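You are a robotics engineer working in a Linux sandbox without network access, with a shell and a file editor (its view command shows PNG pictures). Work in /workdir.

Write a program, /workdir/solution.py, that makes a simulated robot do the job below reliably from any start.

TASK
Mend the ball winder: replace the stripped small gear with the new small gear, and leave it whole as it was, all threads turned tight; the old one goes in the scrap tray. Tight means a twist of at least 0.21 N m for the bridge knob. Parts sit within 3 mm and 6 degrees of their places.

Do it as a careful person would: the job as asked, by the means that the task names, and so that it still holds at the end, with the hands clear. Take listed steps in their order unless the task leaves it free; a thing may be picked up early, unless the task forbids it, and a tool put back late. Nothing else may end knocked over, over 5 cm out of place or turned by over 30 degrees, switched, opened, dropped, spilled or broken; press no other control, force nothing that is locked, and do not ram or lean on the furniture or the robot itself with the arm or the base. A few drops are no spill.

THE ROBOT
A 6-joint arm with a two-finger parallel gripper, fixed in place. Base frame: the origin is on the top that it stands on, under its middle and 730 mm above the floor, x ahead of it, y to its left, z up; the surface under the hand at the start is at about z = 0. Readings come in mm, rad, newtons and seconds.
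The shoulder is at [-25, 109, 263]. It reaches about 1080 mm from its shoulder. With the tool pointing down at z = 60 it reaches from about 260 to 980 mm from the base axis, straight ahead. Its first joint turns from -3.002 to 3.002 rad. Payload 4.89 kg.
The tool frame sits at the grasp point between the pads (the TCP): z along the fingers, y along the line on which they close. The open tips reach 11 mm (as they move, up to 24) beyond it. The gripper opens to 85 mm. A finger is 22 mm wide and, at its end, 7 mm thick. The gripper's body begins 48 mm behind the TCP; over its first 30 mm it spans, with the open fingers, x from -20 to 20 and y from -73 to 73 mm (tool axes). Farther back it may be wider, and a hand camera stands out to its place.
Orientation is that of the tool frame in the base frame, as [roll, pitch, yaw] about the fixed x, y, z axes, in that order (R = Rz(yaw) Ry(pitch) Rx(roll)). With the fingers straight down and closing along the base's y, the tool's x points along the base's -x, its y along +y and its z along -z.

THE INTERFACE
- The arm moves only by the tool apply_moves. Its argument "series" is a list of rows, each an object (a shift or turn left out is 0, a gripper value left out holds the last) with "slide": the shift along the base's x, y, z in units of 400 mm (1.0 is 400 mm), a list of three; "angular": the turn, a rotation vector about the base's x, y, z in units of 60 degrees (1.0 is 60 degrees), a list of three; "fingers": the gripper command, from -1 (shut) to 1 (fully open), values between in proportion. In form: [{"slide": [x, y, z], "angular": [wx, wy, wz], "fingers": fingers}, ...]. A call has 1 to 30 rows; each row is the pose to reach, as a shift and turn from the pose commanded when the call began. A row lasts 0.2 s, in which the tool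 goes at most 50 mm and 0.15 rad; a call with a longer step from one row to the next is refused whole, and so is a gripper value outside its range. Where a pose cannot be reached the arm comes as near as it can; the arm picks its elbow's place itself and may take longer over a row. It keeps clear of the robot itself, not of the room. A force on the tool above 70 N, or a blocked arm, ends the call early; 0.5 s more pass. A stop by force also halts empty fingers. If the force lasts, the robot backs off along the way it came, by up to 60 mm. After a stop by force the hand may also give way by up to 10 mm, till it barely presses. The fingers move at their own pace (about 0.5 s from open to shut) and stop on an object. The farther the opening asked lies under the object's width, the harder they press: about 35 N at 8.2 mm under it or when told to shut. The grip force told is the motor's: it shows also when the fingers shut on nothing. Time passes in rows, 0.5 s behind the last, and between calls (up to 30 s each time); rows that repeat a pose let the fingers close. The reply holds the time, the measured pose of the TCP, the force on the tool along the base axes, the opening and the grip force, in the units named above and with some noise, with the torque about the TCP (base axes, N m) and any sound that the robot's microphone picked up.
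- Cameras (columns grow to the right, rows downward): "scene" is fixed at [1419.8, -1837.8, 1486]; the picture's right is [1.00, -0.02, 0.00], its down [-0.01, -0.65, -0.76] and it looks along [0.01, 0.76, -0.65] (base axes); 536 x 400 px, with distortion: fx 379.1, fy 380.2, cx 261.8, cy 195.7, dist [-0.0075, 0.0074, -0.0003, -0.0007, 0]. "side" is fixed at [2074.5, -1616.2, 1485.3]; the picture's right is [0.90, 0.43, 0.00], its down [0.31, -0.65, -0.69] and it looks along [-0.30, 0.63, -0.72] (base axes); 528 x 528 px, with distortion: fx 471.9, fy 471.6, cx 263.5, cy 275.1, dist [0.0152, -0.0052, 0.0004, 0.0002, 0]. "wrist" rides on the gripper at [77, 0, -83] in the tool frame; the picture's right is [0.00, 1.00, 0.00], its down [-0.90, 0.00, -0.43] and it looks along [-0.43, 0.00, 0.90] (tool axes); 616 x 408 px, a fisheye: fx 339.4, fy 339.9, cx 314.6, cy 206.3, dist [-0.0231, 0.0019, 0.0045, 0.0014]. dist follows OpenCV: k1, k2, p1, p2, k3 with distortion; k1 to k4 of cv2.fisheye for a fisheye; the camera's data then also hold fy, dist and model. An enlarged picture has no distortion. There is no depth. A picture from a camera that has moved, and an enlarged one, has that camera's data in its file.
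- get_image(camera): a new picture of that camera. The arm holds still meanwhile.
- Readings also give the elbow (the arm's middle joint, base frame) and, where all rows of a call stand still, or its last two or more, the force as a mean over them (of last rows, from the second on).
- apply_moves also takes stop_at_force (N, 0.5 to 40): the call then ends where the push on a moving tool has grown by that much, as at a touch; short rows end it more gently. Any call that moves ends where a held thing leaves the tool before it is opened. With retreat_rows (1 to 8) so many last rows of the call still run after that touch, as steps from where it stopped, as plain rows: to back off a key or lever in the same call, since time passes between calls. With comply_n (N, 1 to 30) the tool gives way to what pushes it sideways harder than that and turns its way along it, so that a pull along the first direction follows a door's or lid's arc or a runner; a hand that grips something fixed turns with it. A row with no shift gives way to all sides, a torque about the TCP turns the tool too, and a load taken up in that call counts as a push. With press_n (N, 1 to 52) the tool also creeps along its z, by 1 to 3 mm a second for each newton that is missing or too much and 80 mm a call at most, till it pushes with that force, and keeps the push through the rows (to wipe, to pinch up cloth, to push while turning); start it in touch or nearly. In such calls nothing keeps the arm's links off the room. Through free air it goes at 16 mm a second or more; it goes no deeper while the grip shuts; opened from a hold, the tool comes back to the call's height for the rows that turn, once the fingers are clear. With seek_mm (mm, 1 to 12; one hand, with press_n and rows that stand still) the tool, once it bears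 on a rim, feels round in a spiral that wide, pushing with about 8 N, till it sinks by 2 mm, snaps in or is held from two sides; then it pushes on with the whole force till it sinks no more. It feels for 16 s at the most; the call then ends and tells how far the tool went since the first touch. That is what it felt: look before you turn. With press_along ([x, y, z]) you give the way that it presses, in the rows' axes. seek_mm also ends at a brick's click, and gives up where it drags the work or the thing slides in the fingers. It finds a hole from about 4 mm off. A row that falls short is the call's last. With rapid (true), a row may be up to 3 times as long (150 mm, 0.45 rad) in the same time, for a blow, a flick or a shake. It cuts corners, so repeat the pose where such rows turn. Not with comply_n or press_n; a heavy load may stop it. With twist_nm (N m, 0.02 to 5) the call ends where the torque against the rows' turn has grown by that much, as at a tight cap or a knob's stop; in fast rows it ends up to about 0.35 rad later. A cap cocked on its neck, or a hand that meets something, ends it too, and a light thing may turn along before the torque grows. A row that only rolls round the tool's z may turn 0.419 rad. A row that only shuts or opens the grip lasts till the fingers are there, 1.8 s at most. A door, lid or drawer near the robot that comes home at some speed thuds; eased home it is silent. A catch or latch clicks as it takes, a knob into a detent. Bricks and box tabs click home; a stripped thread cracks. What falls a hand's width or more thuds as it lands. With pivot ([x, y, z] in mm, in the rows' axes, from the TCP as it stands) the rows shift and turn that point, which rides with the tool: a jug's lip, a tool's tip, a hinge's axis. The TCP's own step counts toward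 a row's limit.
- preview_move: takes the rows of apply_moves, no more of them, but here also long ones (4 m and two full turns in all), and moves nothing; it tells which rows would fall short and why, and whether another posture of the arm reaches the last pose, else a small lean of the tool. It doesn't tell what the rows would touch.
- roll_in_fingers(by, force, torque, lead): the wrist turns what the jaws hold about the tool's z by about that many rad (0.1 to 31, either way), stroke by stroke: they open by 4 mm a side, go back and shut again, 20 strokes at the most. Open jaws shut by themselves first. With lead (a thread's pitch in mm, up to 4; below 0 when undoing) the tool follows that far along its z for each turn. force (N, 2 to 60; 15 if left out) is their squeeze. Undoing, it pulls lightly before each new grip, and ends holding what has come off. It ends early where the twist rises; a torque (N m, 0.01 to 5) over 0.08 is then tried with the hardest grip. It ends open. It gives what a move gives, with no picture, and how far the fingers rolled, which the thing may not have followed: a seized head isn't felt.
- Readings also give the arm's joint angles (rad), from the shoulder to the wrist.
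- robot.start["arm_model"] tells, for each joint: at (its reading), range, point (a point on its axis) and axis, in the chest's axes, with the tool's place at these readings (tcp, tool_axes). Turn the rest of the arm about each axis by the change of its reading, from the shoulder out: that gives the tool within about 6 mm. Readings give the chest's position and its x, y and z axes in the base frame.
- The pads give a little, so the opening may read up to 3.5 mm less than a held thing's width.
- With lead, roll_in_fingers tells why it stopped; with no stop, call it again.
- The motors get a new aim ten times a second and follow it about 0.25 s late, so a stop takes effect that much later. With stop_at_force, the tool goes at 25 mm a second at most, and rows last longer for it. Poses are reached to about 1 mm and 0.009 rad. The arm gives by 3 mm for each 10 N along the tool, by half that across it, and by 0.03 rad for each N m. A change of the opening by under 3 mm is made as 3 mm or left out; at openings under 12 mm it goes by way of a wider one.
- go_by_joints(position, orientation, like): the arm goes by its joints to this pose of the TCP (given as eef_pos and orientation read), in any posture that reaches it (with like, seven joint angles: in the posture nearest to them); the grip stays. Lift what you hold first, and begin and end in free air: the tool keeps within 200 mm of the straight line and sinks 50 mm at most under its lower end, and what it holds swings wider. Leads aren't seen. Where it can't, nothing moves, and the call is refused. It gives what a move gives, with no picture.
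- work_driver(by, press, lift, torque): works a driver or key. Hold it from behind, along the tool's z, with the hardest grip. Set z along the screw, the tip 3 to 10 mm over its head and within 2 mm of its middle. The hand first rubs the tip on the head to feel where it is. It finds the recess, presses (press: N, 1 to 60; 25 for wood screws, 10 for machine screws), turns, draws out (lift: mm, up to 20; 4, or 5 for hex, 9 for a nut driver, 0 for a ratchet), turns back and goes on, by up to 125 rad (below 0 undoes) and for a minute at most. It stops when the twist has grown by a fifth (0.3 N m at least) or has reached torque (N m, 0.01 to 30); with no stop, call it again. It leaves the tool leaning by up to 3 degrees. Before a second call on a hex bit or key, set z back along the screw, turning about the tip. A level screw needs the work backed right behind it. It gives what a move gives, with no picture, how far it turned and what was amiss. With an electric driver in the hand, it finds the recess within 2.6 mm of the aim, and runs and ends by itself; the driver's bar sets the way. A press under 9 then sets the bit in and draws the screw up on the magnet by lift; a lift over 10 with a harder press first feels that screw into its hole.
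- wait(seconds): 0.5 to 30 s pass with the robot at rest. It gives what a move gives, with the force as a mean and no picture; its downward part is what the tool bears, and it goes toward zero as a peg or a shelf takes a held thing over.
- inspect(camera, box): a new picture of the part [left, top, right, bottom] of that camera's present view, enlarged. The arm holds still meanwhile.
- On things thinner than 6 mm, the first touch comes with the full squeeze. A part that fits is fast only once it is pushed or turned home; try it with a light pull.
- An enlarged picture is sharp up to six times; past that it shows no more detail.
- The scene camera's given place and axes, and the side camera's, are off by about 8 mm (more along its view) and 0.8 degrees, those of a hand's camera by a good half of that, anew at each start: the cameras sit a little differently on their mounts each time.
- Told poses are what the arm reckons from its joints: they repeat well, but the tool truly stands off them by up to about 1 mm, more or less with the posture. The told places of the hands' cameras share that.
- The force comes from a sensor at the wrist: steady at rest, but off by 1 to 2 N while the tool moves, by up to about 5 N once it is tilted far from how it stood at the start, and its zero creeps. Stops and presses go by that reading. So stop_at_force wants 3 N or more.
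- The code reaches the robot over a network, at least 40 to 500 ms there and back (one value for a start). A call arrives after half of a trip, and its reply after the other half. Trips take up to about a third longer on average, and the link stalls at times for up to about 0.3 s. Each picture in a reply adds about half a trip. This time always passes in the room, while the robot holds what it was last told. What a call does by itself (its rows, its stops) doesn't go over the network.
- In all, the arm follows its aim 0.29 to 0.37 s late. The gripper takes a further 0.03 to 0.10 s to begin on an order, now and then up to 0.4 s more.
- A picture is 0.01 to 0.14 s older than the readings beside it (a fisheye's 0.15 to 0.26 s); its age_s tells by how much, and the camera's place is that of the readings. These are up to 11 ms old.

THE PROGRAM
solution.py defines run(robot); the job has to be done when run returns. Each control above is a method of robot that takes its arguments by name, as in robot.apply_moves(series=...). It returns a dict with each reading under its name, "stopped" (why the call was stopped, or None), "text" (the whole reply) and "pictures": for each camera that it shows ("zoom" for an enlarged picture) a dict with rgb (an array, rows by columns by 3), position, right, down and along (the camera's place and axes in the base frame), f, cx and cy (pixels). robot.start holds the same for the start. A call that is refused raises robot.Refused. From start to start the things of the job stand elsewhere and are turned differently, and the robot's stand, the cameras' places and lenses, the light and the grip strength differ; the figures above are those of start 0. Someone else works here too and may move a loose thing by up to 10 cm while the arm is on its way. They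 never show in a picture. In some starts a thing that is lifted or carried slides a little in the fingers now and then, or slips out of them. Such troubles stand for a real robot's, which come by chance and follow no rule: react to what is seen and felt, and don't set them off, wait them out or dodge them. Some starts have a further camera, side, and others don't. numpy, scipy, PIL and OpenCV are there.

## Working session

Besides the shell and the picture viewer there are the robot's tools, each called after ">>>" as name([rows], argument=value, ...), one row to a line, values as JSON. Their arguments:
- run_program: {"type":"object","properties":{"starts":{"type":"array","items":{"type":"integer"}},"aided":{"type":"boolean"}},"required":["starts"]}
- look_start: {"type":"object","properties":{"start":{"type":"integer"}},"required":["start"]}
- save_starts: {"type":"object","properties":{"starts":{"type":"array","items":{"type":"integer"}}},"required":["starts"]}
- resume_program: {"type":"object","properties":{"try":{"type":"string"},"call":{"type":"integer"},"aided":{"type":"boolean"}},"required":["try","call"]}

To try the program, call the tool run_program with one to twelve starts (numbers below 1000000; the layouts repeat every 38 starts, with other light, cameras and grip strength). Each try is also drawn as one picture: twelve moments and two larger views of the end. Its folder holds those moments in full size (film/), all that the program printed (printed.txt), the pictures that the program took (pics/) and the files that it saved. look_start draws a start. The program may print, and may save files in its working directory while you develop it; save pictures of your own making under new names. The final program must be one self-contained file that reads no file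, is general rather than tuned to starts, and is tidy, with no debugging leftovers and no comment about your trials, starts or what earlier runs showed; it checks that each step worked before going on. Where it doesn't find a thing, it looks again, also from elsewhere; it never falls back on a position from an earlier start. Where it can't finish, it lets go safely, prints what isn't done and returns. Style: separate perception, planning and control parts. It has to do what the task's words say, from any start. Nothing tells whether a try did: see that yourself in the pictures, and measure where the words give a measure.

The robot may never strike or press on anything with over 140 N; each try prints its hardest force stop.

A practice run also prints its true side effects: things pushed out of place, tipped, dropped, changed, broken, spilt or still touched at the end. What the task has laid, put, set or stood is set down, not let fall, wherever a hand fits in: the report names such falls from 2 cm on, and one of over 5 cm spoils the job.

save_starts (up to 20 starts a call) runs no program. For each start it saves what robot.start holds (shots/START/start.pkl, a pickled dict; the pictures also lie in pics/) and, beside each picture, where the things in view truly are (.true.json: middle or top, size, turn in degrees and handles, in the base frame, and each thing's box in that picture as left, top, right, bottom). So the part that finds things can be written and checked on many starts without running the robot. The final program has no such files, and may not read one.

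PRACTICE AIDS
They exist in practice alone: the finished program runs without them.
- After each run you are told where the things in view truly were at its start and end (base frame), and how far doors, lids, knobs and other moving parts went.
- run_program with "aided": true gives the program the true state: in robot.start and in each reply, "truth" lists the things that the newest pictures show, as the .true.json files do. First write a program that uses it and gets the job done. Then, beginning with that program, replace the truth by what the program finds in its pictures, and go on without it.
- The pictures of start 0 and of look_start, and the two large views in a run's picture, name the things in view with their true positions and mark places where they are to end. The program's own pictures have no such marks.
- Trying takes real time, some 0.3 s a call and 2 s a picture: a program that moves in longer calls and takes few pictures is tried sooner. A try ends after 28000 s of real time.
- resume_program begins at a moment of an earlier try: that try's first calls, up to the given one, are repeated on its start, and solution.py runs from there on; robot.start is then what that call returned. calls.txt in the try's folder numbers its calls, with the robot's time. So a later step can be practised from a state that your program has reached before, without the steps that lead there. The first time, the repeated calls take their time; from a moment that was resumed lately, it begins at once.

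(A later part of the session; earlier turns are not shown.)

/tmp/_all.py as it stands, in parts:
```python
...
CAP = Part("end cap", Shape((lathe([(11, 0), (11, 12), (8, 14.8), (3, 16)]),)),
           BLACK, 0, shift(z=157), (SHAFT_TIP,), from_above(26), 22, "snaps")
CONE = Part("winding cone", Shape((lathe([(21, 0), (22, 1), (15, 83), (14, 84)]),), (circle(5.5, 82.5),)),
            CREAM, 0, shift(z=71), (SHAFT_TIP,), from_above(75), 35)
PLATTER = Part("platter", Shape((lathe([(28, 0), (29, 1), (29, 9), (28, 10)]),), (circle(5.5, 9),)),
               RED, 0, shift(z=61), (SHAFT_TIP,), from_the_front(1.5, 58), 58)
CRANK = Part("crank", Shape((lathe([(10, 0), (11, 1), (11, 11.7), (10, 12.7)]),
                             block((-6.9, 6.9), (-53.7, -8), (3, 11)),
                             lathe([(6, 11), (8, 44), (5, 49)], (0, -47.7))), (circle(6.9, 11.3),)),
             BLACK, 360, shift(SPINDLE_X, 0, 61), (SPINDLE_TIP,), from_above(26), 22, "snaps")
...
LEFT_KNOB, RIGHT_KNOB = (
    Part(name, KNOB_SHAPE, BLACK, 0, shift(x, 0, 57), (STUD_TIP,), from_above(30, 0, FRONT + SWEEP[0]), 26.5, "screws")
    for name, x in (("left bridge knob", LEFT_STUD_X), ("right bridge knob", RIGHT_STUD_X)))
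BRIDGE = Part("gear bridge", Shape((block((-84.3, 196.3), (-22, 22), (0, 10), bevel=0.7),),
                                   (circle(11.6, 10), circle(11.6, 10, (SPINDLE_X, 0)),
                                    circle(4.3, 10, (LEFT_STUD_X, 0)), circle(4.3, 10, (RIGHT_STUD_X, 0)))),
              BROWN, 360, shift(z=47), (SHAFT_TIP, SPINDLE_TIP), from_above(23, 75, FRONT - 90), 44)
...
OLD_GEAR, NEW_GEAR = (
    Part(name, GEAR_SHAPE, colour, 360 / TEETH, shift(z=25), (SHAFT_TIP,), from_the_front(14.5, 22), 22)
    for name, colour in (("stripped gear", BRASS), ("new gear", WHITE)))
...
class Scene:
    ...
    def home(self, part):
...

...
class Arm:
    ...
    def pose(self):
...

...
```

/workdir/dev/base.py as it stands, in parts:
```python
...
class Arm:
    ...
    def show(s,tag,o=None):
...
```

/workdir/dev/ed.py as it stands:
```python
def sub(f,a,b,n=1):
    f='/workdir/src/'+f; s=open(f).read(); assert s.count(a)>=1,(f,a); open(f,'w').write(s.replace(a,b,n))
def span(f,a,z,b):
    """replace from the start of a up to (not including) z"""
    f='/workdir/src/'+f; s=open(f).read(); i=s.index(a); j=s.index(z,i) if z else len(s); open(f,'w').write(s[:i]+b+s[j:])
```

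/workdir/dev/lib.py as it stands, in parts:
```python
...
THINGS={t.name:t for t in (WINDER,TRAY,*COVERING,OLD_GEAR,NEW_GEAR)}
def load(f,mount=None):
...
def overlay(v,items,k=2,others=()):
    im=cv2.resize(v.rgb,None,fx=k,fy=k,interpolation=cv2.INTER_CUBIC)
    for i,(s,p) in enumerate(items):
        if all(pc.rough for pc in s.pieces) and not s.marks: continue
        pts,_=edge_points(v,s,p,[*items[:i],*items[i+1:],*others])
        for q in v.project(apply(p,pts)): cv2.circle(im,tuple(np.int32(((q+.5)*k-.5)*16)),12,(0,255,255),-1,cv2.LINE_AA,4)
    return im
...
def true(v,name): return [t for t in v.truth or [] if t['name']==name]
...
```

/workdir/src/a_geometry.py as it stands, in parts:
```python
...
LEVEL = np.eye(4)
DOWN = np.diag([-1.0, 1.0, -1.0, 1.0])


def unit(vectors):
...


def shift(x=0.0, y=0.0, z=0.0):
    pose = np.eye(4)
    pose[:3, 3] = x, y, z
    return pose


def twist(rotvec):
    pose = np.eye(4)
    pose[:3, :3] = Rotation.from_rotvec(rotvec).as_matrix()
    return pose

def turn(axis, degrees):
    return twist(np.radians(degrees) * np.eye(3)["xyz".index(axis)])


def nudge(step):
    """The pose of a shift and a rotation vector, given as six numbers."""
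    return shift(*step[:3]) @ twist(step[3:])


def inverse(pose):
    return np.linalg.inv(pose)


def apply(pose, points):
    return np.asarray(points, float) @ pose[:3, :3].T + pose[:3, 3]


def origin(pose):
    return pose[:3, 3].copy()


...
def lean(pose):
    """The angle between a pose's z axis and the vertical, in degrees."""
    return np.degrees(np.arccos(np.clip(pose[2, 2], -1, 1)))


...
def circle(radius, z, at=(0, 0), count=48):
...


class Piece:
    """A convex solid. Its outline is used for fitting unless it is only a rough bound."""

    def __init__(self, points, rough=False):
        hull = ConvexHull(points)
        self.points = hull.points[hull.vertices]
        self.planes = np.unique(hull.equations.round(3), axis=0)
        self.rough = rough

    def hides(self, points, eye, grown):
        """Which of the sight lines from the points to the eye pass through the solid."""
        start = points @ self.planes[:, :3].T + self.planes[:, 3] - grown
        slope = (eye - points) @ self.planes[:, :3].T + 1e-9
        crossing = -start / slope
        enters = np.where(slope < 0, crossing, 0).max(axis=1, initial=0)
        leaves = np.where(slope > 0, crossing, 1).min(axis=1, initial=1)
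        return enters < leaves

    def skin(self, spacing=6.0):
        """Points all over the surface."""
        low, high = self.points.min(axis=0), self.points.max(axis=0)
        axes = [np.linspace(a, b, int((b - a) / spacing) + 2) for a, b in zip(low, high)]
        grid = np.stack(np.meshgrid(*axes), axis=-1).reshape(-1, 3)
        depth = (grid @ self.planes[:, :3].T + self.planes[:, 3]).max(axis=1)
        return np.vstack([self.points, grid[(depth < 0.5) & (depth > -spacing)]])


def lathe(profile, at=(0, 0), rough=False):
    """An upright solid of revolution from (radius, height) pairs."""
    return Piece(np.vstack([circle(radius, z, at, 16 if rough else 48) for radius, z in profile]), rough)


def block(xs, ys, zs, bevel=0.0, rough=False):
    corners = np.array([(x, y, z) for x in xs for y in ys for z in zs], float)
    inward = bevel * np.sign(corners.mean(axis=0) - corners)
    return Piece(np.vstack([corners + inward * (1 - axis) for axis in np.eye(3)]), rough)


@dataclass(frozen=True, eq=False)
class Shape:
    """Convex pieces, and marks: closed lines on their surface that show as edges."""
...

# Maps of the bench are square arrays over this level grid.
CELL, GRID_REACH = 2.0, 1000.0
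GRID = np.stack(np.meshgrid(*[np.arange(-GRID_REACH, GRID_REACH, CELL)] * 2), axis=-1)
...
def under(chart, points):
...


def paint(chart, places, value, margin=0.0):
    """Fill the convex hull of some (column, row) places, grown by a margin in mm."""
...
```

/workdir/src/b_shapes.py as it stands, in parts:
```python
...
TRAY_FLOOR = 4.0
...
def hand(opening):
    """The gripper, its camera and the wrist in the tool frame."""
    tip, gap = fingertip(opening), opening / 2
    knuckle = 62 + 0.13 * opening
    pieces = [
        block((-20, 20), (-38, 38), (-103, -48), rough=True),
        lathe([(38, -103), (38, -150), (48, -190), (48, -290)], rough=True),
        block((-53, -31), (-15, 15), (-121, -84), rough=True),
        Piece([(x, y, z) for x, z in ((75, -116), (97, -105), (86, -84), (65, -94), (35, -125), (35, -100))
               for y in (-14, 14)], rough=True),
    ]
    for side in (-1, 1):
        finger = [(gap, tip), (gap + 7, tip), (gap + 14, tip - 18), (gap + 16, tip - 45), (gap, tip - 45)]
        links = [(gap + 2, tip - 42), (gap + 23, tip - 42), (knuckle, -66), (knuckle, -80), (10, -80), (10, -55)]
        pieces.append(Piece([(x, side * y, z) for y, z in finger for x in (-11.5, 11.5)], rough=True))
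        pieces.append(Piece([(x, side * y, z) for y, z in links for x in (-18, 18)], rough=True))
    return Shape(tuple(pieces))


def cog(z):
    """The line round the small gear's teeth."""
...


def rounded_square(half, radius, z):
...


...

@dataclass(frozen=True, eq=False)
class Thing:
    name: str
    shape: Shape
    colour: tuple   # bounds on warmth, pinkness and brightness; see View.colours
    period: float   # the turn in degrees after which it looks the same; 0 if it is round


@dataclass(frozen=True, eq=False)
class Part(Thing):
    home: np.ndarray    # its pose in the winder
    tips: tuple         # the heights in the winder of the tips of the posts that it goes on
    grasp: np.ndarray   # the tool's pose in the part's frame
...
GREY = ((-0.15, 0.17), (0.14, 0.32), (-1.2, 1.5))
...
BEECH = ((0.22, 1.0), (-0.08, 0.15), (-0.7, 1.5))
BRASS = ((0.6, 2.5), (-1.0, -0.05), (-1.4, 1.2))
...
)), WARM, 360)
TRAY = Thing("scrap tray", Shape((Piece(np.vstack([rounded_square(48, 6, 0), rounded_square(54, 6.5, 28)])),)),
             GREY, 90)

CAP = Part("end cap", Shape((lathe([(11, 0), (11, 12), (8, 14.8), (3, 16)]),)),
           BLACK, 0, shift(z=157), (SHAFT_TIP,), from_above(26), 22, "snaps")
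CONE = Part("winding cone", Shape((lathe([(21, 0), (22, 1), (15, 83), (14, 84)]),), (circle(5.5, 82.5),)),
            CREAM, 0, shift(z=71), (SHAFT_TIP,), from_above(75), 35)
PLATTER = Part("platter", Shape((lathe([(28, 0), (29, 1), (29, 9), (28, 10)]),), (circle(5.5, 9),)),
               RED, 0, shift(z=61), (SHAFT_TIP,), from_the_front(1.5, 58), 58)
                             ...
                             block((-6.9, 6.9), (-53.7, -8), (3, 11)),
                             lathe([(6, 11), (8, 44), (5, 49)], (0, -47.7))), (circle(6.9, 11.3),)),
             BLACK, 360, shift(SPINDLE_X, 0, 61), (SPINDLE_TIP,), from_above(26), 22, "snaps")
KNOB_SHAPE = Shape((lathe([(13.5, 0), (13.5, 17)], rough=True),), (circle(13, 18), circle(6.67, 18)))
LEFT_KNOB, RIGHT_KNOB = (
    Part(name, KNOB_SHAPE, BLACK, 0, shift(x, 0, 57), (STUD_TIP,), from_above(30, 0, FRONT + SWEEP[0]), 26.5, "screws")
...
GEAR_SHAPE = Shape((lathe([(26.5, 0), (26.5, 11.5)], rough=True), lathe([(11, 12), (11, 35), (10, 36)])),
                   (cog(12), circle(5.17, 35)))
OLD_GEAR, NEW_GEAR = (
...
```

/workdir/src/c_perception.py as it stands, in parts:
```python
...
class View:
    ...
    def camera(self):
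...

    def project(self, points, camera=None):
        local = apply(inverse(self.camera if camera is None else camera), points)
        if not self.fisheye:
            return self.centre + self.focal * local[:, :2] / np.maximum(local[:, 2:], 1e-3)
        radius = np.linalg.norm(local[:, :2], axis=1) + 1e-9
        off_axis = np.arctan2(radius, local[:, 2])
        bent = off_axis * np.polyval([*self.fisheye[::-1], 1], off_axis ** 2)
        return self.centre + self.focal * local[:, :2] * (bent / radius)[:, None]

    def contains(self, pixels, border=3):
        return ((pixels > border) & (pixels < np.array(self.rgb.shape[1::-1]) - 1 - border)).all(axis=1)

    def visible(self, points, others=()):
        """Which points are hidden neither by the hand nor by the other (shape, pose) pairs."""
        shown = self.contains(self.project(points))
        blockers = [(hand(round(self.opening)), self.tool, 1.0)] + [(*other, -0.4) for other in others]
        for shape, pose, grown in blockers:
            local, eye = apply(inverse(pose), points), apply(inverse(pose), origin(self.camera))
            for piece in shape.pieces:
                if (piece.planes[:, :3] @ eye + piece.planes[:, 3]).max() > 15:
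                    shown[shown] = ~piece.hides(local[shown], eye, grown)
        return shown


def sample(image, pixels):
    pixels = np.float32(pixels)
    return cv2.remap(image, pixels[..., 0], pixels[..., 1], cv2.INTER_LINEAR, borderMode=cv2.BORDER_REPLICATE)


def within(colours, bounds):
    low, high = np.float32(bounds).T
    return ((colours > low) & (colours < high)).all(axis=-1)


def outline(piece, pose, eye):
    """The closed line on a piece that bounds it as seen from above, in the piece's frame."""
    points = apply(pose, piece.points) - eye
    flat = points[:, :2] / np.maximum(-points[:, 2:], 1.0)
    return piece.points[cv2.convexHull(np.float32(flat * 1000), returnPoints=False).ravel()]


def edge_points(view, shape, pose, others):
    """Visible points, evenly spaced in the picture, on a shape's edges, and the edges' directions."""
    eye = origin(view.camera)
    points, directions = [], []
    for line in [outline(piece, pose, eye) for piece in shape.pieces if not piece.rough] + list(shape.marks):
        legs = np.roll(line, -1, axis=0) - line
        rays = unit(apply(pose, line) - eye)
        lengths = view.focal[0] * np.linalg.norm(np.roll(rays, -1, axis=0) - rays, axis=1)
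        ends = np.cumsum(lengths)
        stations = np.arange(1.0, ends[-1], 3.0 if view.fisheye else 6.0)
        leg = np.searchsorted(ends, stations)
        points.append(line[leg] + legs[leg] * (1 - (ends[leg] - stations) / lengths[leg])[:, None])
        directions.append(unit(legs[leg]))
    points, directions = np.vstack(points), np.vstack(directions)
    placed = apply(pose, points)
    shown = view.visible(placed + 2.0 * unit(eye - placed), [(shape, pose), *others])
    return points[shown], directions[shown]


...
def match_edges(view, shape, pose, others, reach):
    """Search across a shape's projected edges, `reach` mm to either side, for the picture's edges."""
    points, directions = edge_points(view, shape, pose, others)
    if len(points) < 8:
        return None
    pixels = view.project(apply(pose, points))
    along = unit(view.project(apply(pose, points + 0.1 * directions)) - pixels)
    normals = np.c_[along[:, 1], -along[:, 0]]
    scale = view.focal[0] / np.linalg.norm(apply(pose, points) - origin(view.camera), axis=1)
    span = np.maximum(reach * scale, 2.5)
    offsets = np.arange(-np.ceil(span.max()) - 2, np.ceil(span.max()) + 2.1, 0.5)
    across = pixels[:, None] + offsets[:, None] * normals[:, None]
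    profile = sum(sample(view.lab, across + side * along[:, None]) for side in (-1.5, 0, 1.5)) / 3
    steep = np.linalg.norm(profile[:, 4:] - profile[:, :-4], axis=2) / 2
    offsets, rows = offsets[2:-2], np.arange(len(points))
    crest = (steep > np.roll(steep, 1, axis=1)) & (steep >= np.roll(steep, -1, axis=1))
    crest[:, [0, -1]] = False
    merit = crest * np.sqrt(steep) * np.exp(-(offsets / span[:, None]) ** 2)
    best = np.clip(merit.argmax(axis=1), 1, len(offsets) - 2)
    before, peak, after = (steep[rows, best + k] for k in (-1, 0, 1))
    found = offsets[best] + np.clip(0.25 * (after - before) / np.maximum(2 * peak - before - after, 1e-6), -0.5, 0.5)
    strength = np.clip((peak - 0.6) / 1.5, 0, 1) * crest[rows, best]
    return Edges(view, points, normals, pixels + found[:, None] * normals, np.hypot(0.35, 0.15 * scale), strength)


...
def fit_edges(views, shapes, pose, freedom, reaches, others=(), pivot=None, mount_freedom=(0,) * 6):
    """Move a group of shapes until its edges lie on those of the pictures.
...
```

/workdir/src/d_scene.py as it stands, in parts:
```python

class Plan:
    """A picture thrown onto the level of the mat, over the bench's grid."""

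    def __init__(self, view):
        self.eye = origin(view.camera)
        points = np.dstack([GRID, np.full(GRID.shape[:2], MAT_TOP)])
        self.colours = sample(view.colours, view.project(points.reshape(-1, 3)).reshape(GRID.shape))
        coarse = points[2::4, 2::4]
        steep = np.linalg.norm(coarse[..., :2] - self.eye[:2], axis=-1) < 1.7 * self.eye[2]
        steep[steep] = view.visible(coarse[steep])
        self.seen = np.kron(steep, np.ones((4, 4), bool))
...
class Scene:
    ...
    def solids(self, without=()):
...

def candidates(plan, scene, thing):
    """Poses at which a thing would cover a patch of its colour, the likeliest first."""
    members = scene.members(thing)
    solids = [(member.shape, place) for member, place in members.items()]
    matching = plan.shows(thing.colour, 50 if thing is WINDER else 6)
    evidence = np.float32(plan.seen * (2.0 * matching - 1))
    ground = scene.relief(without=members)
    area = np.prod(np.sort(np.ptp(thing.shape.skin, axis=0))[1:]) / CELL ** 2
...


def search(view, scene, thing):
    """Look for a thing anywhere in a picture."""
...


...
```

View /tmp/m.png

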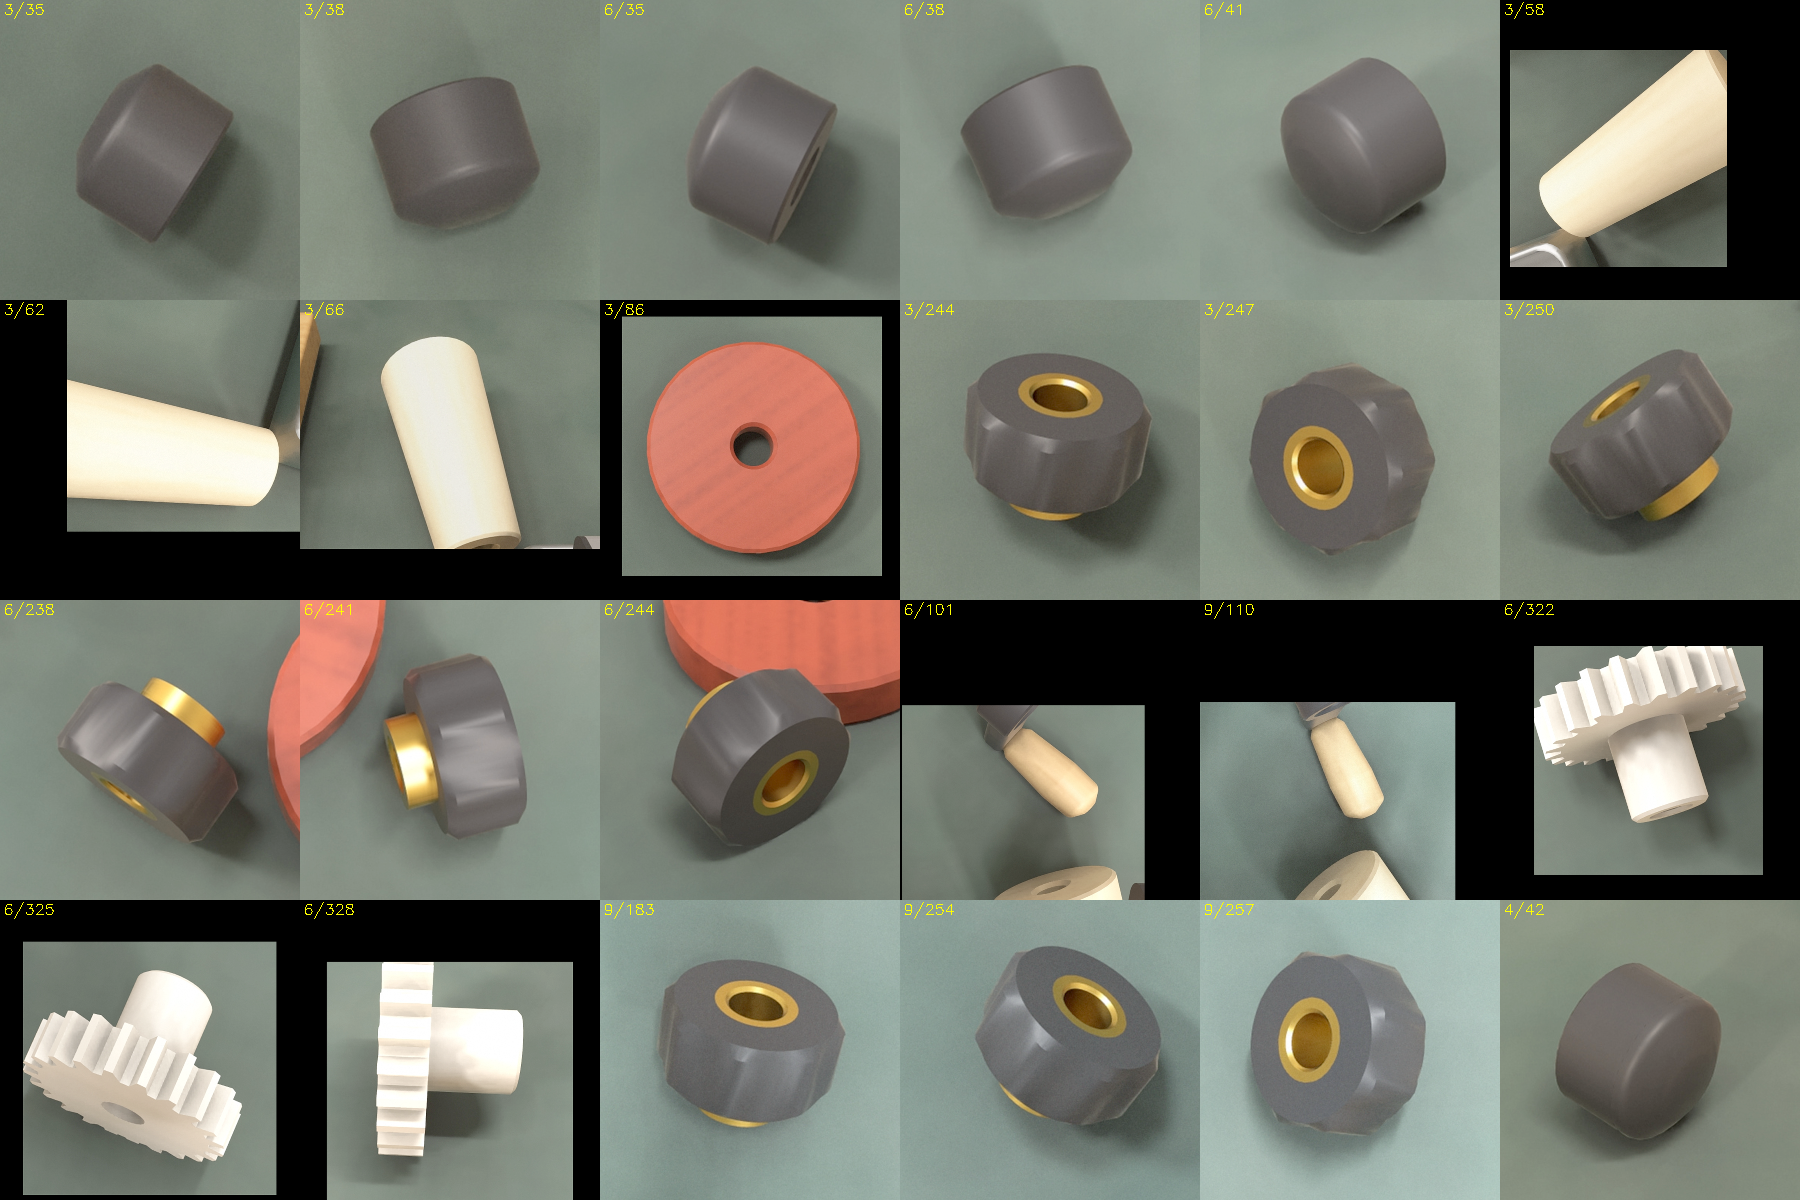

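```bash
cd /workdir && cp -r src src_v24 && cat dev/shapefit.py | head -40; cat dev/regress_find.py | head -30; cat dev/plantest.py; python3 - <<'E'
exec(open('/workdir/dev/lib.py').read())
import json
for f in ('runs/024_start9/v_0002.pk','runs/024_start9/v_0004.pk','runs/024_start9/v_0008.pk','runs/024_start9/v_0010.pk'):
    for t in load(f).truth:
        if 'leaf' in t['name']: print(t)
E
```

```text
exec(open('/workdir/dev/lib.py').read())
from scipy.optimize import least_squares
from scipy.spatial import cKDTree
def dense(v,shape,pose):
    eye=origin(v.camera); L=[]
    for line in [outline(p,pose,eye) for p in shape.pieces if not p.rough]+list(shape.marks):
        nxt=np.roll(line,-1,axis=0)
        for a,b in zip(line,nxt):
            n=int(np.linalg.norm(b-a)/2)+1; s=np.linspace(a,b,n+1); L.append(np.stack([s[:-1],s[1:]],1))
    L=np.vstack(L); A=v.project(apply(pose,L[:,0])); B=v.project(apply(pose,L[:,1])); return A,B
def sd(A,B,q):
    d=B-A; l=(d*d).sum(1)+1e-9
    t=np.clip(((q[:,None]-A)*d).sum(2)/l,0,1); e=q[:,None]-(A+t[...,None]*d); D=np.linalg.norm(e,axis=2); k=D.argmin(1); r=np.arange(len(q))
    return D[r,k]*np.sign(e[r,k,0]*d[k,1]-e[r,k,1]*d[k,0])
def shapefit(fn,p0,obs,sig=0.7,reaches=(1.5,0.8,0.5)):
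    names=list(p0); x0=np.array([p0[k] for k in names],float); x=x0.copy()
    obs=[list(o) for o in obs]
    for o in obs: o[1]=fit_edges([o[0]],[(fn(**p0),np.eye(4))],o[1],o[2],(3,2,1),others=o[3] if len(o)>3 else ()).pose
    for reach in reaches:
        S=fn(**dict(zip(names,x))); E=[match_edges(o[0],S,o[1],o[3] if len(o)>3 else (),reach) for o in obs]
        sp=[np.array(o[2])*np.r_[1,1,1,[np.pi/180]*3] for o in obs]; idx=[np.flatnonzero(s) for s in sp]
        def poses(z):
            out=[];k=len(x)
            for o,s,i in zip(obs,sp,idx):
                st=np.zeros(6); st[i]=z[k:k+len(i)]*s[i]; k+=len(i); out.append(o[1]@nudge(st))
            return out
        def f(z):
            S=fn(**dict(zip(names,z[:len(x)]))); r=[(z[:len(x)]-x0)/sig,z[len(x):]]
            for o,e,P in zip(obs,E,poses(z)):
                k=e.strength>0.5; r.append(sd(*dense(o[0],S,P),e.targets[k])/e.noise[k]*1.5)
            return np.concatenate(r)
        z=least_squares(f,np.r_[x,np.zeros(sum(map(len,idx)))],loss='cauchy',diff_step=None,x_scale=1,max_nfev=12,jac=lambda z:np.stack([(f(z+0.02*d)-f0)/0.02 for f0 in [f(z)] for d in np.eye(len(z))],1)).x
        for o,P in zip(obs,poses(z)): o[1]=P
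        x=z[:len(x)]
    print({k:round(float(v),2) for k,v in zip(names,x)})
    S=fn(**dict(zip(names,x)))
    for o in obs: print('   ',o[0].name[14:],six(o[1]),round(fit_edges([o[0]],[(S,np.eye(4))],o[1],o[2],(1.5,),others=o[3] if len(o)>3 else ()).support,2))
    return [overlay(o[0],[(S,o[1])],k=1,others=o[3] if len(o)>3 else ()) for o in obs]
exec(open('/workdir/dev/lib.py').read())
for run in sorted(glob.glob('runs/02[2-9]_*')):
    v=load(sorted(glob.glob(run+'/v_*.pk'))[0]); t0=time.time()
    fits=sorted([calibrate([v],g,LEVEL) for g in candidates(Plan(v),Scene(),WINDER)],key=lambda f:-f.support)
    print(run,[(round(float(f.support),2),origin(f.pose).round(0).tolist()[:2],round(heading(f.pose))) for f in fits[:2]],len(fits),'%.1f'%(time.time()-t0))
exec(open('/workdir/dev/lib.py').read())
import json
ims=[]
for n in range(38):
    T={}
    for f in glob.glob(f'shots/{n}/pics/*.true.json'):
        d=json.load(open(f))
        for t in (d if isinstance(d,list) else d.get('things',d)): T.setdefault(t['name'],t)
    st=pickle.load(open(f'shots/{n}/start.pkl','rb')); sc=Scene(); pl=Planner(st,sc)
    lo=[p is not None for p in pl.lookouts()]
    c=T['winding cone']['centre']; W=shift(c[0],c[1],9)@turn('z',90); sc.put(WINDER,W); sc.fixtures=[(BACKDROP,W)]
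    for p in (*COVERING,OLD_GEAR): sc.put(p,sc.home(p))
    paint(sc.mat,cells(apply(W,[(x,y,0) for x in (-388,488) for y in (-208,118)])),1)
    g=T['new small gear']['centre']; sc.put(NEW_GEAR,shift(g[0],g[1],9)@turn('z',90))
    t=T.get('scrap tray') or T.get('winder scrap') or dict(top=[c[0]+105,c[1]+340],yaw=90); q=t.get('centre') or t['top']; sc.put(TRAY,shift(q[0],q[1],9)@turn('z',t['yaw']))
    t0=time.time(); out=[]
    try:
        for p in COVERING:
            spot=pl.parking(p,inverse(p.grasp))
            load_=np.vstack([hand(round(p.width)).skin,apply(inverse(p.grasp),p.shape.skin)])
            a=raised(sc.home(p),p.tips[0]+12-p.home[2,3])@p.grasp
            del sc.poses[p]
            path=pl.route(a,raised(spot,15)@p.grasp,load_)
            pass
            sc.put(p,spot)
        out.append(round(heading(pl.place_in_tray(OLD_GEAR,inverse(OLD_GEAR.grasp)))-90)); out.append(round(heading(pl.grasp(NEW_GEAR)@DOWN)+90))
    except Trouble as e: out.append(e)
    print(n,sum(lo),[p is not None for p in pl.overviews()+pl.sides()].count(False),'%.1fs'%(time.time()-t0),out)
    R=sc.relief()[530:1000,530:770].T; ims.append(label(cv2.applyColorMap(np.uint8(np.clip(np.sqrt(R)*22,0,255)),cv2.COLORMAP_VIRIDIS)[:,:,::-1],str(n)))
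save(ims[20:36],4)
{'name': 'ball winder leaflet', 'centre': [7.0, 480.0, 213.0], 'size': [420.0, 193.0, 265.0], 'yaw': 90.0, 'tilt': 0, 'foot_top_z': [80.0, 345.0]}
{'name': 'ball winder leaflet', 'centre': [7.0, 480.0, 213.0], 'size': [420.0, 193.0, 265.0], 'yaw': 90.0, 'tilt': 0, 'foot_top_z': [80.0, 345.0]}
{'name': 'ball winder leaflet', 'centre': [7.0, 480.0, 213.0], 'size': [420.0, 193.0, 265.0], 'yaw': 90.0, 'tilt': 0, 'foot_top_z': [80.0, 345.0]}
```

```bash
cd /workdir && cat > /tmp/e.py <<'E'
exec(open('/workdir/dev/ed.py').read())
sub('a_geometry.py','''DOWN = np.diag([-1.0, 1.0, -1.0, 1.0])
''','''DOWN = np.diag([-1.0, 1.0, -1.0, 1.0])
RANDOM = np.random.default_rng(0)
''')
span('a_geometry.py','def shift(','def turn(','''def shift(x=0.0, y=0.0, z=0.0):
    return nudge([x, y, z, 0, 0, 0])


def twist(rotvec):
    return nudge([0, 0, 0, *rotvec])


''')
span('a_geometry.py','def nudge(','def inverse(','')
sub('a_geometry.py','def shift(','''def nudge(steps):
    """The pose of a shift and a rotation vector, given as six numbers; or many such poses."""
    steps = np.array(steps, float)
    poses = np.tile(LEVEL, (*steps.shape[:-1], 1, 1))
    poses[..., :3, :3] = Rotation.from_rotvec(steps[..., 3:]).as_matrix()
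    poses[..., :3, 3] = steps[..., :3]
    return poses


def shift(''')
sub('a_geometry.py','''    return np.asarray(points, float) @ pose[:3, :3].T + pose[:3, 3]
''','''    """Points placed by a pose, or by each of many poses."""
    placed = np.atleast_2d(points) @ np.swapaxes(pose[..., :3, :3], -1, -2) + pose[..., None, :3, 3]
    return placed if np.ndim(points) > 1 else placed[..., 0, :]
''')
sub('a_geometry.py','return pose[:3, 3].copy()','return pose[..., :3, 3].copy()')
sub('a_geometry.py','np.clip(pose[2, 2], -1, 1)','np.clip(pose[..., 2, 2], -1, 1)')
span('a_geometry.py','class Piece:','# Maps of the bench','''class Piece:
    """A convex solid. The real surface lies within `slack` of it; a colour overrides that of the whole thing."""

    def __init__(self, points, slack=EXACT, colour=None):
        self.hull = ConvexHull(points)
        self.points = self.hull.points[self.hull.vertices]
        self.planes = np.unique(self.hull.equations.round(3), axis=0)
        self.slack, self.colour = slack, colour

    def depth(self, points):
        """How deep the points lie in the solid; below 0 outside."""
        return -(points @ self.planes[:, :3].T + self.planes[:, 3]).max(axis=-1)

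    def hides(self, points, eye, grown):
        """Which of the sight lines from the points to the eye pass through the solid."""
        start = points @ self.planes[:, :3].T + self.planes[:, 3] - grown
        slope = (eye - points) @ self.planes[:, :3].T + 1e-9
        crossing = -start / slope
        enters = np.where(slope < 0, crossing, 0).max(axis=1, initial=0)
        leaves = np.where(slope > 0, crossing, 1).min(axis=1, initial=1)
        return enters < leaves

    def outline(self, eye):
        """The segments that bound the solid as the eye sees it."""
        front = self.hull.equations @ np.r_[eye, 1] > 0
        face, corner = np.nonzero(front[:, None] & ~front[self.hull.neighbors])
        return self.hull.points[self.hull.simplices[face[:, None], (corner[:, None] + [1, 2]) % 3]]

    def patches(self, size):
        """The surface cut into patches: their middles, and their outward normals times their areas."""
        corners, count = self.hull.points[self.hull.simplices], 20000
        areas = np.linalg.norm(np.cross(corners[:, 1] - corners[:, 0], corners[:, 2] - corners[:, 0]), axis=1)
        faces = RANDOM.choice(len(areas), count, p=areas / areas.sum())
        points = (RANDOM.dirichlet([1, 1, 1], count)[..., None] * corners[faces]).sum(axis=1)
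        normals = self.hull.equations[faces, :3]
        kinds = np.c_[(points - self.points.min(axis=0)) // size, np.abs(normals[:, 2]) > 0.7, points @ [0, 0, 0] + (normals @ [1, 1, 3] > 0)]
        _, patch, members = np.unique(kinds, axis=0, return_inverse=True, return_counts=True)
        sums = np.transpose([np.bincount(patch.ravel(), column) for column in np.c_[points, normals].T])
        return sums[:, :3] / members[:, None], sums[:, 3:] * self.hull.area / count

    @cached_property
    def skin(self):
        """Points all over the surface."""
        low, high = self.points.min(axis=0), self.points.max(axis=0)
        axes = [np.linspace(a, b, int((b - a) / 6) + 2) for a, b in zip(low, high)]
        grid = np.stack(np.meshgrid(*axes), axis=-1).reshape(-1, 3)
        depth = self.depth(grid)
        return np.vstack([self.points, grid[(depth > -0.5) & (depth < 6)]])


def lathe(profile, at=(0, 0), slack=EXACT, colour=None):
    """An upright solid of revolution from (radius, height) pairs."""
    count = 48 if slack < ROUGH else 16
    return Piece(np.vstack([circle(radius, z, at, count) for radius, z in profile]), slack, colour)


def block(xs, ys, zs, bevel=0.0, slack=EXACT):
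    corners = np.array([(x, y, z) for x in xs for y in ys for z in zs], float)
    inward = bevel * np.sign(corners.mean(axis=0) - corners)
    return Piece(np.vstack([corners + inward * (1 - axis) for axis in np.eye(3)]), slack)


@dataclass(frozen=True, eq=False)
class Shape:
    """Convex pieces, and marks: closed lines on their surface that show as edges."""
    pieces: tuple
    marks: tuple = ()

    @cached_property
    def skin(self):
        return np.vstack([piece.skin for piece in self.pieces])

    @cached_property
    def middle(self):
        return (self.skin.min(axis=0) + self.skin.max(axis=0)) / 2

    @cached_property
    def size(self):
        """About how wide it looks."""
        return np.sqrt(sum(piece.hull.area for piece in self.pieces) / 4)

    @cached_property
    def patches(self):
        """Rows of the middle, the normal times the area, and the piece's number, for patches of the outside."""
        rows = []
        for number, piece in enumerate(self.pieces):
            middles, normals = piece.patches(self.size / 7)
            buried = [other.depth(middles) > -0.1 for other in self.pieces if other is not piece]
            rows.append(np.c_[middles, normals, np.full(len(middles), number)][np.sum(buried, axis=0) + 0 * middles[:, 0] == 0])
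        return np.vstack(rows)


''')
sub('a_geometry.py','RANDOM = np','EXACT, ROUGH = 0.15, 2.0   # how well a solid is known; the outline of a rough one is not fitted\nRANDOM = np')
s=open('/workdir/src/b_shapes.py').read().replace('rough=True','slack=ROUGH'); open('/workdir/src/b_shapes.py','w').write(s)
span('c_perception.py','def outline(','@dataclass\nclass Edges','''def edge_points(view, shape, pose, others):
    """Visible points, evenly spaced in the picture, on a shape's edges; and the edges' directions and slack."""
    eye = apply(inverse(pose), origin(view.camera))
    lines = [(piece.outline(eye), piece.slack) for piece in shape.pieces if piece.slack < ROUGH]
    lines += [(np.stack([mark, np.roll(mark, -1, axis=0)], axis=1), EXACT) for mark in shape.marks]
    starts, ends = np.vstack([segments for segments, _ in lines]).transpose(1, 0, 2)
    slack = np.concatenate([np.full(len(segments), slack) for segments, slack in lines])
    lengths = view.focal[0] * np.linalg.norm(unit(ends - eye) - unit(starts - eye), axis=1)
    stations = np.arange(1.0, lengths.sum(), 3.0 if view.fisheye else 6.0)
    leg = np.searchsorted(np.cumsum(lengths), stations)
    points = ends[leg] + (starts - ends)[leg] * ((np.cumsum(lengths)[leg] - stations) / lengths[leg])[:, None]
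    shown = view.visible(apply(pose, points + 2.0 * unit(eye - points)), [(shape, pose), *others])
    return points[shown], unit(ends - starts)[leg][shown], slack[leg][shown]


''')
sub('c_perception.py','points, directions = edge_points','points, directions, slack = edge_points')
sub('c_perception.py','np.hypot(0.35, 0.15 * scale)','np.hypot(0.35, slack * scale)')
sub('c_perception.py','''                if (piece.planes[:, :3] @ eye + piece.planes[:, 3]).max() > 15:''','''                if piece.depth(eye) < -15:''')
E
python3 /tmp/e.py; sed -i 's/if all(pc.rough for pc in s.pieces)/if all(pc.slack>=ROUGH for pc in s.pieces)/; s/pts,_=edge_points/pts,*_=edge_points/' dev/lib.py
python3 - <<'E'
exec(open('/workdir/dev/lib.py').read())
for t in THINGS.values():
    t0=time.time(); P=t.shape.patches; print(t.name,P.shape,round(t.shape.size,1),len(t.shape.skin),'%.2f'%(time.time()-t0))
print(len(hand(40).skin))
E
```

```text
winder (326, 7) 195.9 7891 0.30
scrap tray (261, 7) 89.7 1392 0.03
end cap (286, 7) 20.4 232 0.03
winding cone (287, 7) 54.5 588 0.03
platter (253, 7) 41.5 411 0.03
crank (307, 7) 37.6 536 0.08
right bridge knob (256, 7) 25.2 96 0.03
left bridge knob (256, 7) 25.2 96 0.00
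gear bridge (263, 7) 87.5 1312 0.03
stripped gear (290, 7) 46.3 428 0.05
new gear (290, 7) 46.3 428 0.00
5260
```

```bash
cd /workdir && cat > /tmp/e.py <<'E'
exec(open('/workdir/dev/ed.py').read())
span('a_geometry.py','        kinds = np.c_[(points','        _, patch','        kinds = (points + 0.6 * size * normals) // size\n')
span('a_geometry.py','            middles, normals = piece.patches','        return np.vstack(rows)','''            middles, normals = piece.patches(self.size / 5.5)
            outside = sum(other.depth(middles + 0.3 * unit(normals)) > 0 for other in self.pieces if other is not piece)
            rows.append(np.c_[middles, normals, np.full(len(middles), number)][outside == np.zeros(len(middles))])
''')
span('b_shapes.py','TRAY = Thing(','CAP = Part(','''TRAY_WALL = [(x, y, z) for half, z in ((48, 0), (54, 28)) for x in (half - 2, half) for y in (2 - half, half - 2)]
TRAY = Thing("scrap tray", Shape(
    (block((-47, 47), (-47, 47), (0, TRAY_FLOOR), slack=ROUGH),
     *(Piece(apply(turn("z", side), TRAY_WALL), ROUGH) for side in (0, 90, 180, 270))),
    (rounded_square(54.5, 6.5, 28), rounded_square(52, 4.5, 28), rounded_square(48, 6, 0))), GREY, 90)

''')
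sub('b_shapes.py','lathe([(11, 0), (11, 12), (8, 14.8), (3, 16)]),)','lathe([(10.3, 0), (11, 12), (8, 14.8), (3, 16)]),)')
sub('b_shapes.py','(circle(5.5, 82.5),)','(circle(5.5, 82.5), circle(5.5, 1))')
sub('b_shapes.py','(circle(5.5, 9),)','(circle(5.5, 9), circle(5.5, 1))')
sub('b_shapes.py','lathe([(6, 11), (8, 44), (5, 49)], (0, -47.7))','lathe([(6, 12), (7.7, 22), (8.3, 36), (7.8, 45), (5, 49)], (0, -47.7), colour=BEECH)')
span('b_shapes.py','KNOB_SHAPE =','LEFT_KNOB, RIGHT','''KNOB_SHAPE = Shape((lathe([(12.9, 5), (13.7, 6), (13.7, 17), (12.9, 18)], slack=0.4),
                    lathe([(6.9, 0), (6.7, 18.05)], colour=BRASS)), (circle(13, 18), circle(6.67, 18)))
''')
sub('b_shapes.py','(cog(12), circle(5.17, 35))','(cog(12), cog(0), circle(5.17, 35), circle(5.17, 0))')

span('c_perception.py','''

class Plan:''' if False else 'def sample(image','def within','''def sample(image, pixels):
    pixels = np.float32(pixels)
    return cv2.remap(image, pixels[..., 0], pixels[..., 1], cv2.INTER_LINEAR, borderMode=cv2.BORDER_REPLICATE)


def pick(image, pixels):
    """An image's values at the nearest pixels."""
    column, row = np.moveaxis(np.clip(np.rint(pixels), 0, np.array(image.shape[1::-1]) - 1).astype(int), -1, 0)
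    return image[row, column]


''')
span('c_perception.py','    def project(self','    def contains','''    def project(self, points, camera=None):
        local = apply(inverse(self.camera if camera is None else camera), points)
        across, depth = local[..., :2], local[..., 2:]
        if not self.fisheye:
            return self.centre + self.focal * across / np.maximum(depth, 1e-3)
        radius = np.hypot(across[..., :1], across[..., 1:]) + 1e-9
        off_axis = np.arctan2(radius, depth)
        return self.centre + self.focal * across * (off_axis * np.polyval([*self.fisheye[::-1], 1], off_axis ** 2) / radius)

''')
sub('c_perception.py','''        return shown


''','''        return shown

    def owners(self, solids):
        """For each pixel, a number for the piece of a (shape, pose) pair that it shows; 1 for the hand, else 0."""
        chart = np.zeros(self.rgb.shape[:2], np.uint8)
        skins = [apply(pose, piece.skin) for shape, pose in solids for piece in shape.pieces]
        numbered = list(enumerate(sorted(skins, key=lambda skin: skin[:, 2].max()), start=2))
        numbered += [(1, apply(self.tool, piece.skin)) for piece in hand(round(self.opening)).pieces[-4:]]
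        for number, skin in numbered:
            ahead = skin[apply(inverse(self.camera), skin)[:, 2] > 5]
            if len(ahead):
                paint(chart, self.project(ahead), number, 3)
        return chart


''')
E
python3 /tmp/e.py; cat > src/d2_search.py <<'E'


class Clues:
    """What the colours in some pictures say for and against a thing being somewhere."""

    def __init__(self, views, thing, others, span):
        self.views, self.shape = views, thing.shape
        self.blurs = [thing.shape.size * view.focal[0] / span(view) for view in views]
        self.charts = []
        for view, blur in zip(views, self.blurs):
            owners = view.owners(others)
            chart = {colour: self.evidence(view, colour, owners, blur) for colour in set(thing.colours)}
            self.charts.append(np.dstack([chart[colour] for colour in thing.colours]))

    @staticmethod
    def evidence(view, colour, owners, blur):
        """Per pixel: up to 1 where the colour shows and nothing else accounts for it, -1 where it does not show."""
        matching = np.float32(within(view.colours, colour))
        usual = np.bincount(owners.ravel(), matching.ravel()) / np.maximum(np.bincount(owners.ravel()), 1)
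        unexplained = matching * np.where(owners > 0, 1 - usual[owners], 1)
        chart = unexplained * (1 - cv2.blur(unexplained, (int(3 * blur),) * 2)) - (1 - matching)
        chart[owners == 1] = chart[[0, -1]] = chart[:, [0, -1]] = 0
        return cv2.GaussianBlur(np.float32(chart), (0, 0), 1.0)

    def hints(self, points):
        """How much of the thing's colour is seen round each point."""
        return sum(pick(cv2.blur(np.maximum(chart, 0).max(axis=2), (int(0.7 * blur) + 1,) * 2), view.project(points))
                   for view, chart, blur in zip(self.views, self.charts, self.blurs))

    def rate(self, poses):
        """The evidence within the thing's silhouettes, for many poses."""
        middles, normals, pieces = np.split(self.shape.patches, [3, 6], axis=1)
        total = 0.0
        for view, chart in zip(self.views, self.charts):
            eyes = apply(inverse(poses), origin(view.camera))
            areas = np.maximum((unit(eyes[:, None] - middles) * normals).sum(axis=-1), 0)
            values = pick(chart, view.project(apply(poses, middles)))[:, np.arange(len(pieces)), pieces[:, 0].astype(int)]
            total = total + (areas * values).sum(axis=1)
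        return total / self.shape.size ** 2 / len(self.views)


def distinct(features, count, spacing):
    """The indices of the first rows that lie so far apart."""
    chosen, free = [], np.ones(len(features), bool)
    while free.any() and len(chosen) < count:
        chosen.append(free.argmax())
        free &= np.linalg.norm(features - features[chosen[-1]], axis=1) > spacing
    return np.array(chosen, int)


def climb(clues, thing, poses, freedom, axes=LEVEL, settle=None):
    """Improve many poses by random steps, dropping the worst on the way; gives the best few that differ."""
    middle, size = thing.shape.middle, thing.shape.size
    landmarks = middle + size * np.array([(0, 0, 0.5), (0, 0, -0.5), (0.5 * (thing.period > 30), 0, 0)])
    spread = np.array(freedom) * np.repeat([size, np.pi / 180], 3)
    for scale, count in zip(np.geomspace(1, 0.12, 14), np.geomspace(300, 6, 14)):
        tries = 1 + int(300 / len(poses))
        steps = RANDOM.normal(size=(len(poses), tries + 1, 6)) * scale * spread
        steps[:, 0] = 0
        pivots = np.tile(axes, (len(poses), 1, 1, 1))
        pivots[:, 0, :3, 3] = apply(poses, middle)
        trials = (pivots @ nudge(steps) @ inverse(pivots) @ poses[:, None]).reshape(-1, 4, 4)
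        trials = settle(trials) if settle else trials
        rates = clues.rate(trials).reshape(len(poses), -1)
        best = np.arange(len(poses)) * (tries + 1) + rates.argmax(axis=1)
        ranked = best[np.argsort(-rates.max(axis=1))]
        kept = ranked[distinct(apply(trials[ranked], landmarks).reshape(len(ranked), -1), int(count), 0.3 * size)]
        poses = trials[kept]
    return poses, rates.ravel()[kept]


def candidates(views, scene, thing):
    """Poses, on or beside the mat, at which a thing would best explain the patches of its colour."""
    shape, members = thing.shape, scene.members(thing)
    tumbles = isinstance(thing, Part)
    ground, relief = scene.relief(without=list(scene.poses)), scene.relief(without=members)
    if not tumbles:
        relief = ground
    clues = Clues(views, thing, scene.solids(without=members), lambda view: max(view.camera[2, 3], 150))
    places = GRID[::2, ::2][cv2.dilate(scene.mat, np.ones((41, 41)))[::2, ::2] >= scene.mat.max()]
    height = min(shape.middle[2], 0.4 * shape.size)
    places = np.vstack([np.c_[places, under(chart, places) + height] for chart in (ground, relief)])
    hints = clues.hints(places)
    places = places[np.argsort(-hints)[:np.sum(hints > max(0.3 * hints.max(), 0.05))]]
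    places = places[distinct(places, 6, 0.7 * shape.size)]
    if not len(places):
        return [], []
    turns = [turn("z", yaw) for yaw in np.arange(0, thing.period or 1, 10 if tumbles else 7.5)[::2 if tumbles else 1]]
    turns += [twist(rotvec) for rotvec in Rotation.random(60 * tumbles, RANDOM).as_rotvec()] if tumbles else []
    poses = np.array([shift(*place) @ spin @ shift(*-shape.middle[:2], -height) for place in places for spin in turns])

    def settle(poses):
        points = apply(poses, shape.patches[::3, :3])
        sunk = (under(ground, points) - points[..., 2]).max(axis=1)
        afloat = (points[..., 2] - under(relief, points)).min(axis=1)
        poses[:, 2, 3] += np.maximum(sunk, 0) - np.maximum(afloat, 0)
        return poses

    return climb(clues, thing, poses, (0.15, 0.15, 0.1, 20, 20, 20) if tumbles else (0.1, 0.1, 0, 0, 0, 6), settle=settle)
E
python3 - <<'E'
exec(open('/workdir/dev/ed.py').read())
sub('b_shapes.py','''if it is round

''','''if it is round

    @property
    def colours(self):
        return [piece.colour or self.colour for piece in self.shape.pieces]

''')
span('d_scene.py','def candidates(','def search(','')
E
mv src/d2_search.py src/d_z_search.py; ls src
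```

```text
a_geometry.py
b_shapes.py
c_perception.py
d_scene.py
d_z_search.py
e_planning.py
f_control.py
g_job.py
z_debug.py
```

```bash
cd /workdir && cat > /tmp/e.py <<'E'
exec(open('/workdir/dev/ed.py').read())
sub('c_perception.py','low, high = np.float32(bounds).T','low, high = np.moveaxis(np.float32(bounds), -1, 0)')
E
python3 /tmp/e.py; cat >> src/d_z_search.py <<'E'


def likeness(views, thing, pose, others):
    """The share of a thing's visible surface that shows its colour, and the share that is visible in the best view."""
    middles, normals, pieces = np.split(thing.shape.patches, [3, 6], axis=1)
    bounds = np.array(thing.colours)[pieces[:, 0].astype(int)]
    sums = []
    for view in views:
        areas = np.maximum((unit(apply(inverse(pose), origin(view.camera)) - middles) * normals).sum(axis=1), 0)
        shown = areas * view.visible(apply(pose, middles + unit(normals)), [(thing.shape, pose), *others])
        right = within(pick(view.colours, view.project(apply(pose, middles))), bounds)
        sums.append((shown @ right, shown.sum(), shown.sum() / areas.sum()))
    right, shown, share = np.transpose(sums)
    return right.sum() / max(shown.sum(), 1), share.max()


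def tumbled(views, scene, thing, guess):
    members = scene.members(thing)
    pivot = shift(*apply(guess, thing.shape.middle))
    return fit_edges(views, [(thing.shape, LEVEL)], guess, (8, 8, 2, 10, 10, 10), (6, 3.5, 1.5, 1.0), scene.solids(without=members), pivot)
E
cat > dev/cases.py <<'E'
# builds /tmp/cases.pk : (file, thing, truth or None)
exec(open('/workdir/dev/lib.py').read())
NAMES = {CAP: 'end cap', CONE: 'winding cone', PLATTER: 'platter', CRANK: 'winder crank', LEFT_KNOB: 'bridge knob', RIGHT_KNOB: 'bridge knob',
         BRIDGE: 'gear bridge', OLD_GEAR: 'stripped small gear', NEW_GEAR: 'new small gear', TRAY: 'scrap tray'}
rng=np.random.default_rng(1); out=[]
for f in sorted(glob.glob('runs/02[2-5]_*/v_*.pk')):
    d=pickle.load(open(f,'rb'))
    if not d['fisheye'] or 'winder' not in d['poses'] or np.allclose(d['mount'],LEVEL) or d['part']: continue
    if d['tool'][2,3]<100: continue
    v=load(f)
    for th,name in NAMES.items():
        L=true(v,name)
        if name=='bridge knob':
            other=LEFT_KNOB if th is RIGHT_KNOB else RIGHT_KNOB
            if other not in v.scene.poses: continue
            L=[t for t in L if np.linalg.norm(t['centre']-origin(v.scene.poses[other]))>40]
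            if len(L)>1: continue
        if not L: out.append((f,th.name,None)); continue
        t=L[0]; c=np.array([t['centre']],float)
        if th is not TRAY and np.linalg.norm((c[0]-apply(v.scene.home(th),th.shape.middle))[:2])<6: continue
        px=v.project(c)
        if not v.contains(px,35)[0] or not v.visible(c)[0] or np.linalg.norm(c-origin(v.camera))>520: continue
        out.append((f,th.name,t))
pickle.dump(out,open('dev/cases.pk','wb'))
import collections
print(collections.Counter((n,'none' if t is None else 'tilt' if t['tilt']>10 else 'up') for f,n,t in out))
E
python3 dev/cases.py
```

```text
Counter({('end cap', 'up'): 198, ('scrap tray', 'up'): 194, ('new gear', 'up'): 192, ('scrap tray', 'none'): 114, ('winding cone', 'up'): 101, ('winding cone', 'tilt'): 96, ('platter', 'up'): 81, ('end cap', 'none'): 63, ('end cap', 'tilt'): 56, ('stripped gear', 'up'): 49, ('right bridge knob', 'none'): 43, ('platter', 'tilt'): 38, ('right bridge knob', 'up'): 37, ('crank', 'up'): 34, ('crank', 'tilt'): 22, ('left bridge knob', 'up'): 21, ('left bridge knob', 'none'): 18, ('gear bridge', 'up'): 10, ('stripped gear', 'tilt'): 8, ('left bridge knob', 'tilt'): 8, ('new gear', 'tilt'): 6, ('stripped gear', 'none'): 4, ('right bridge knob', 'tilt'): 4, ('gear bridge', 'tilt'): 2})
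```

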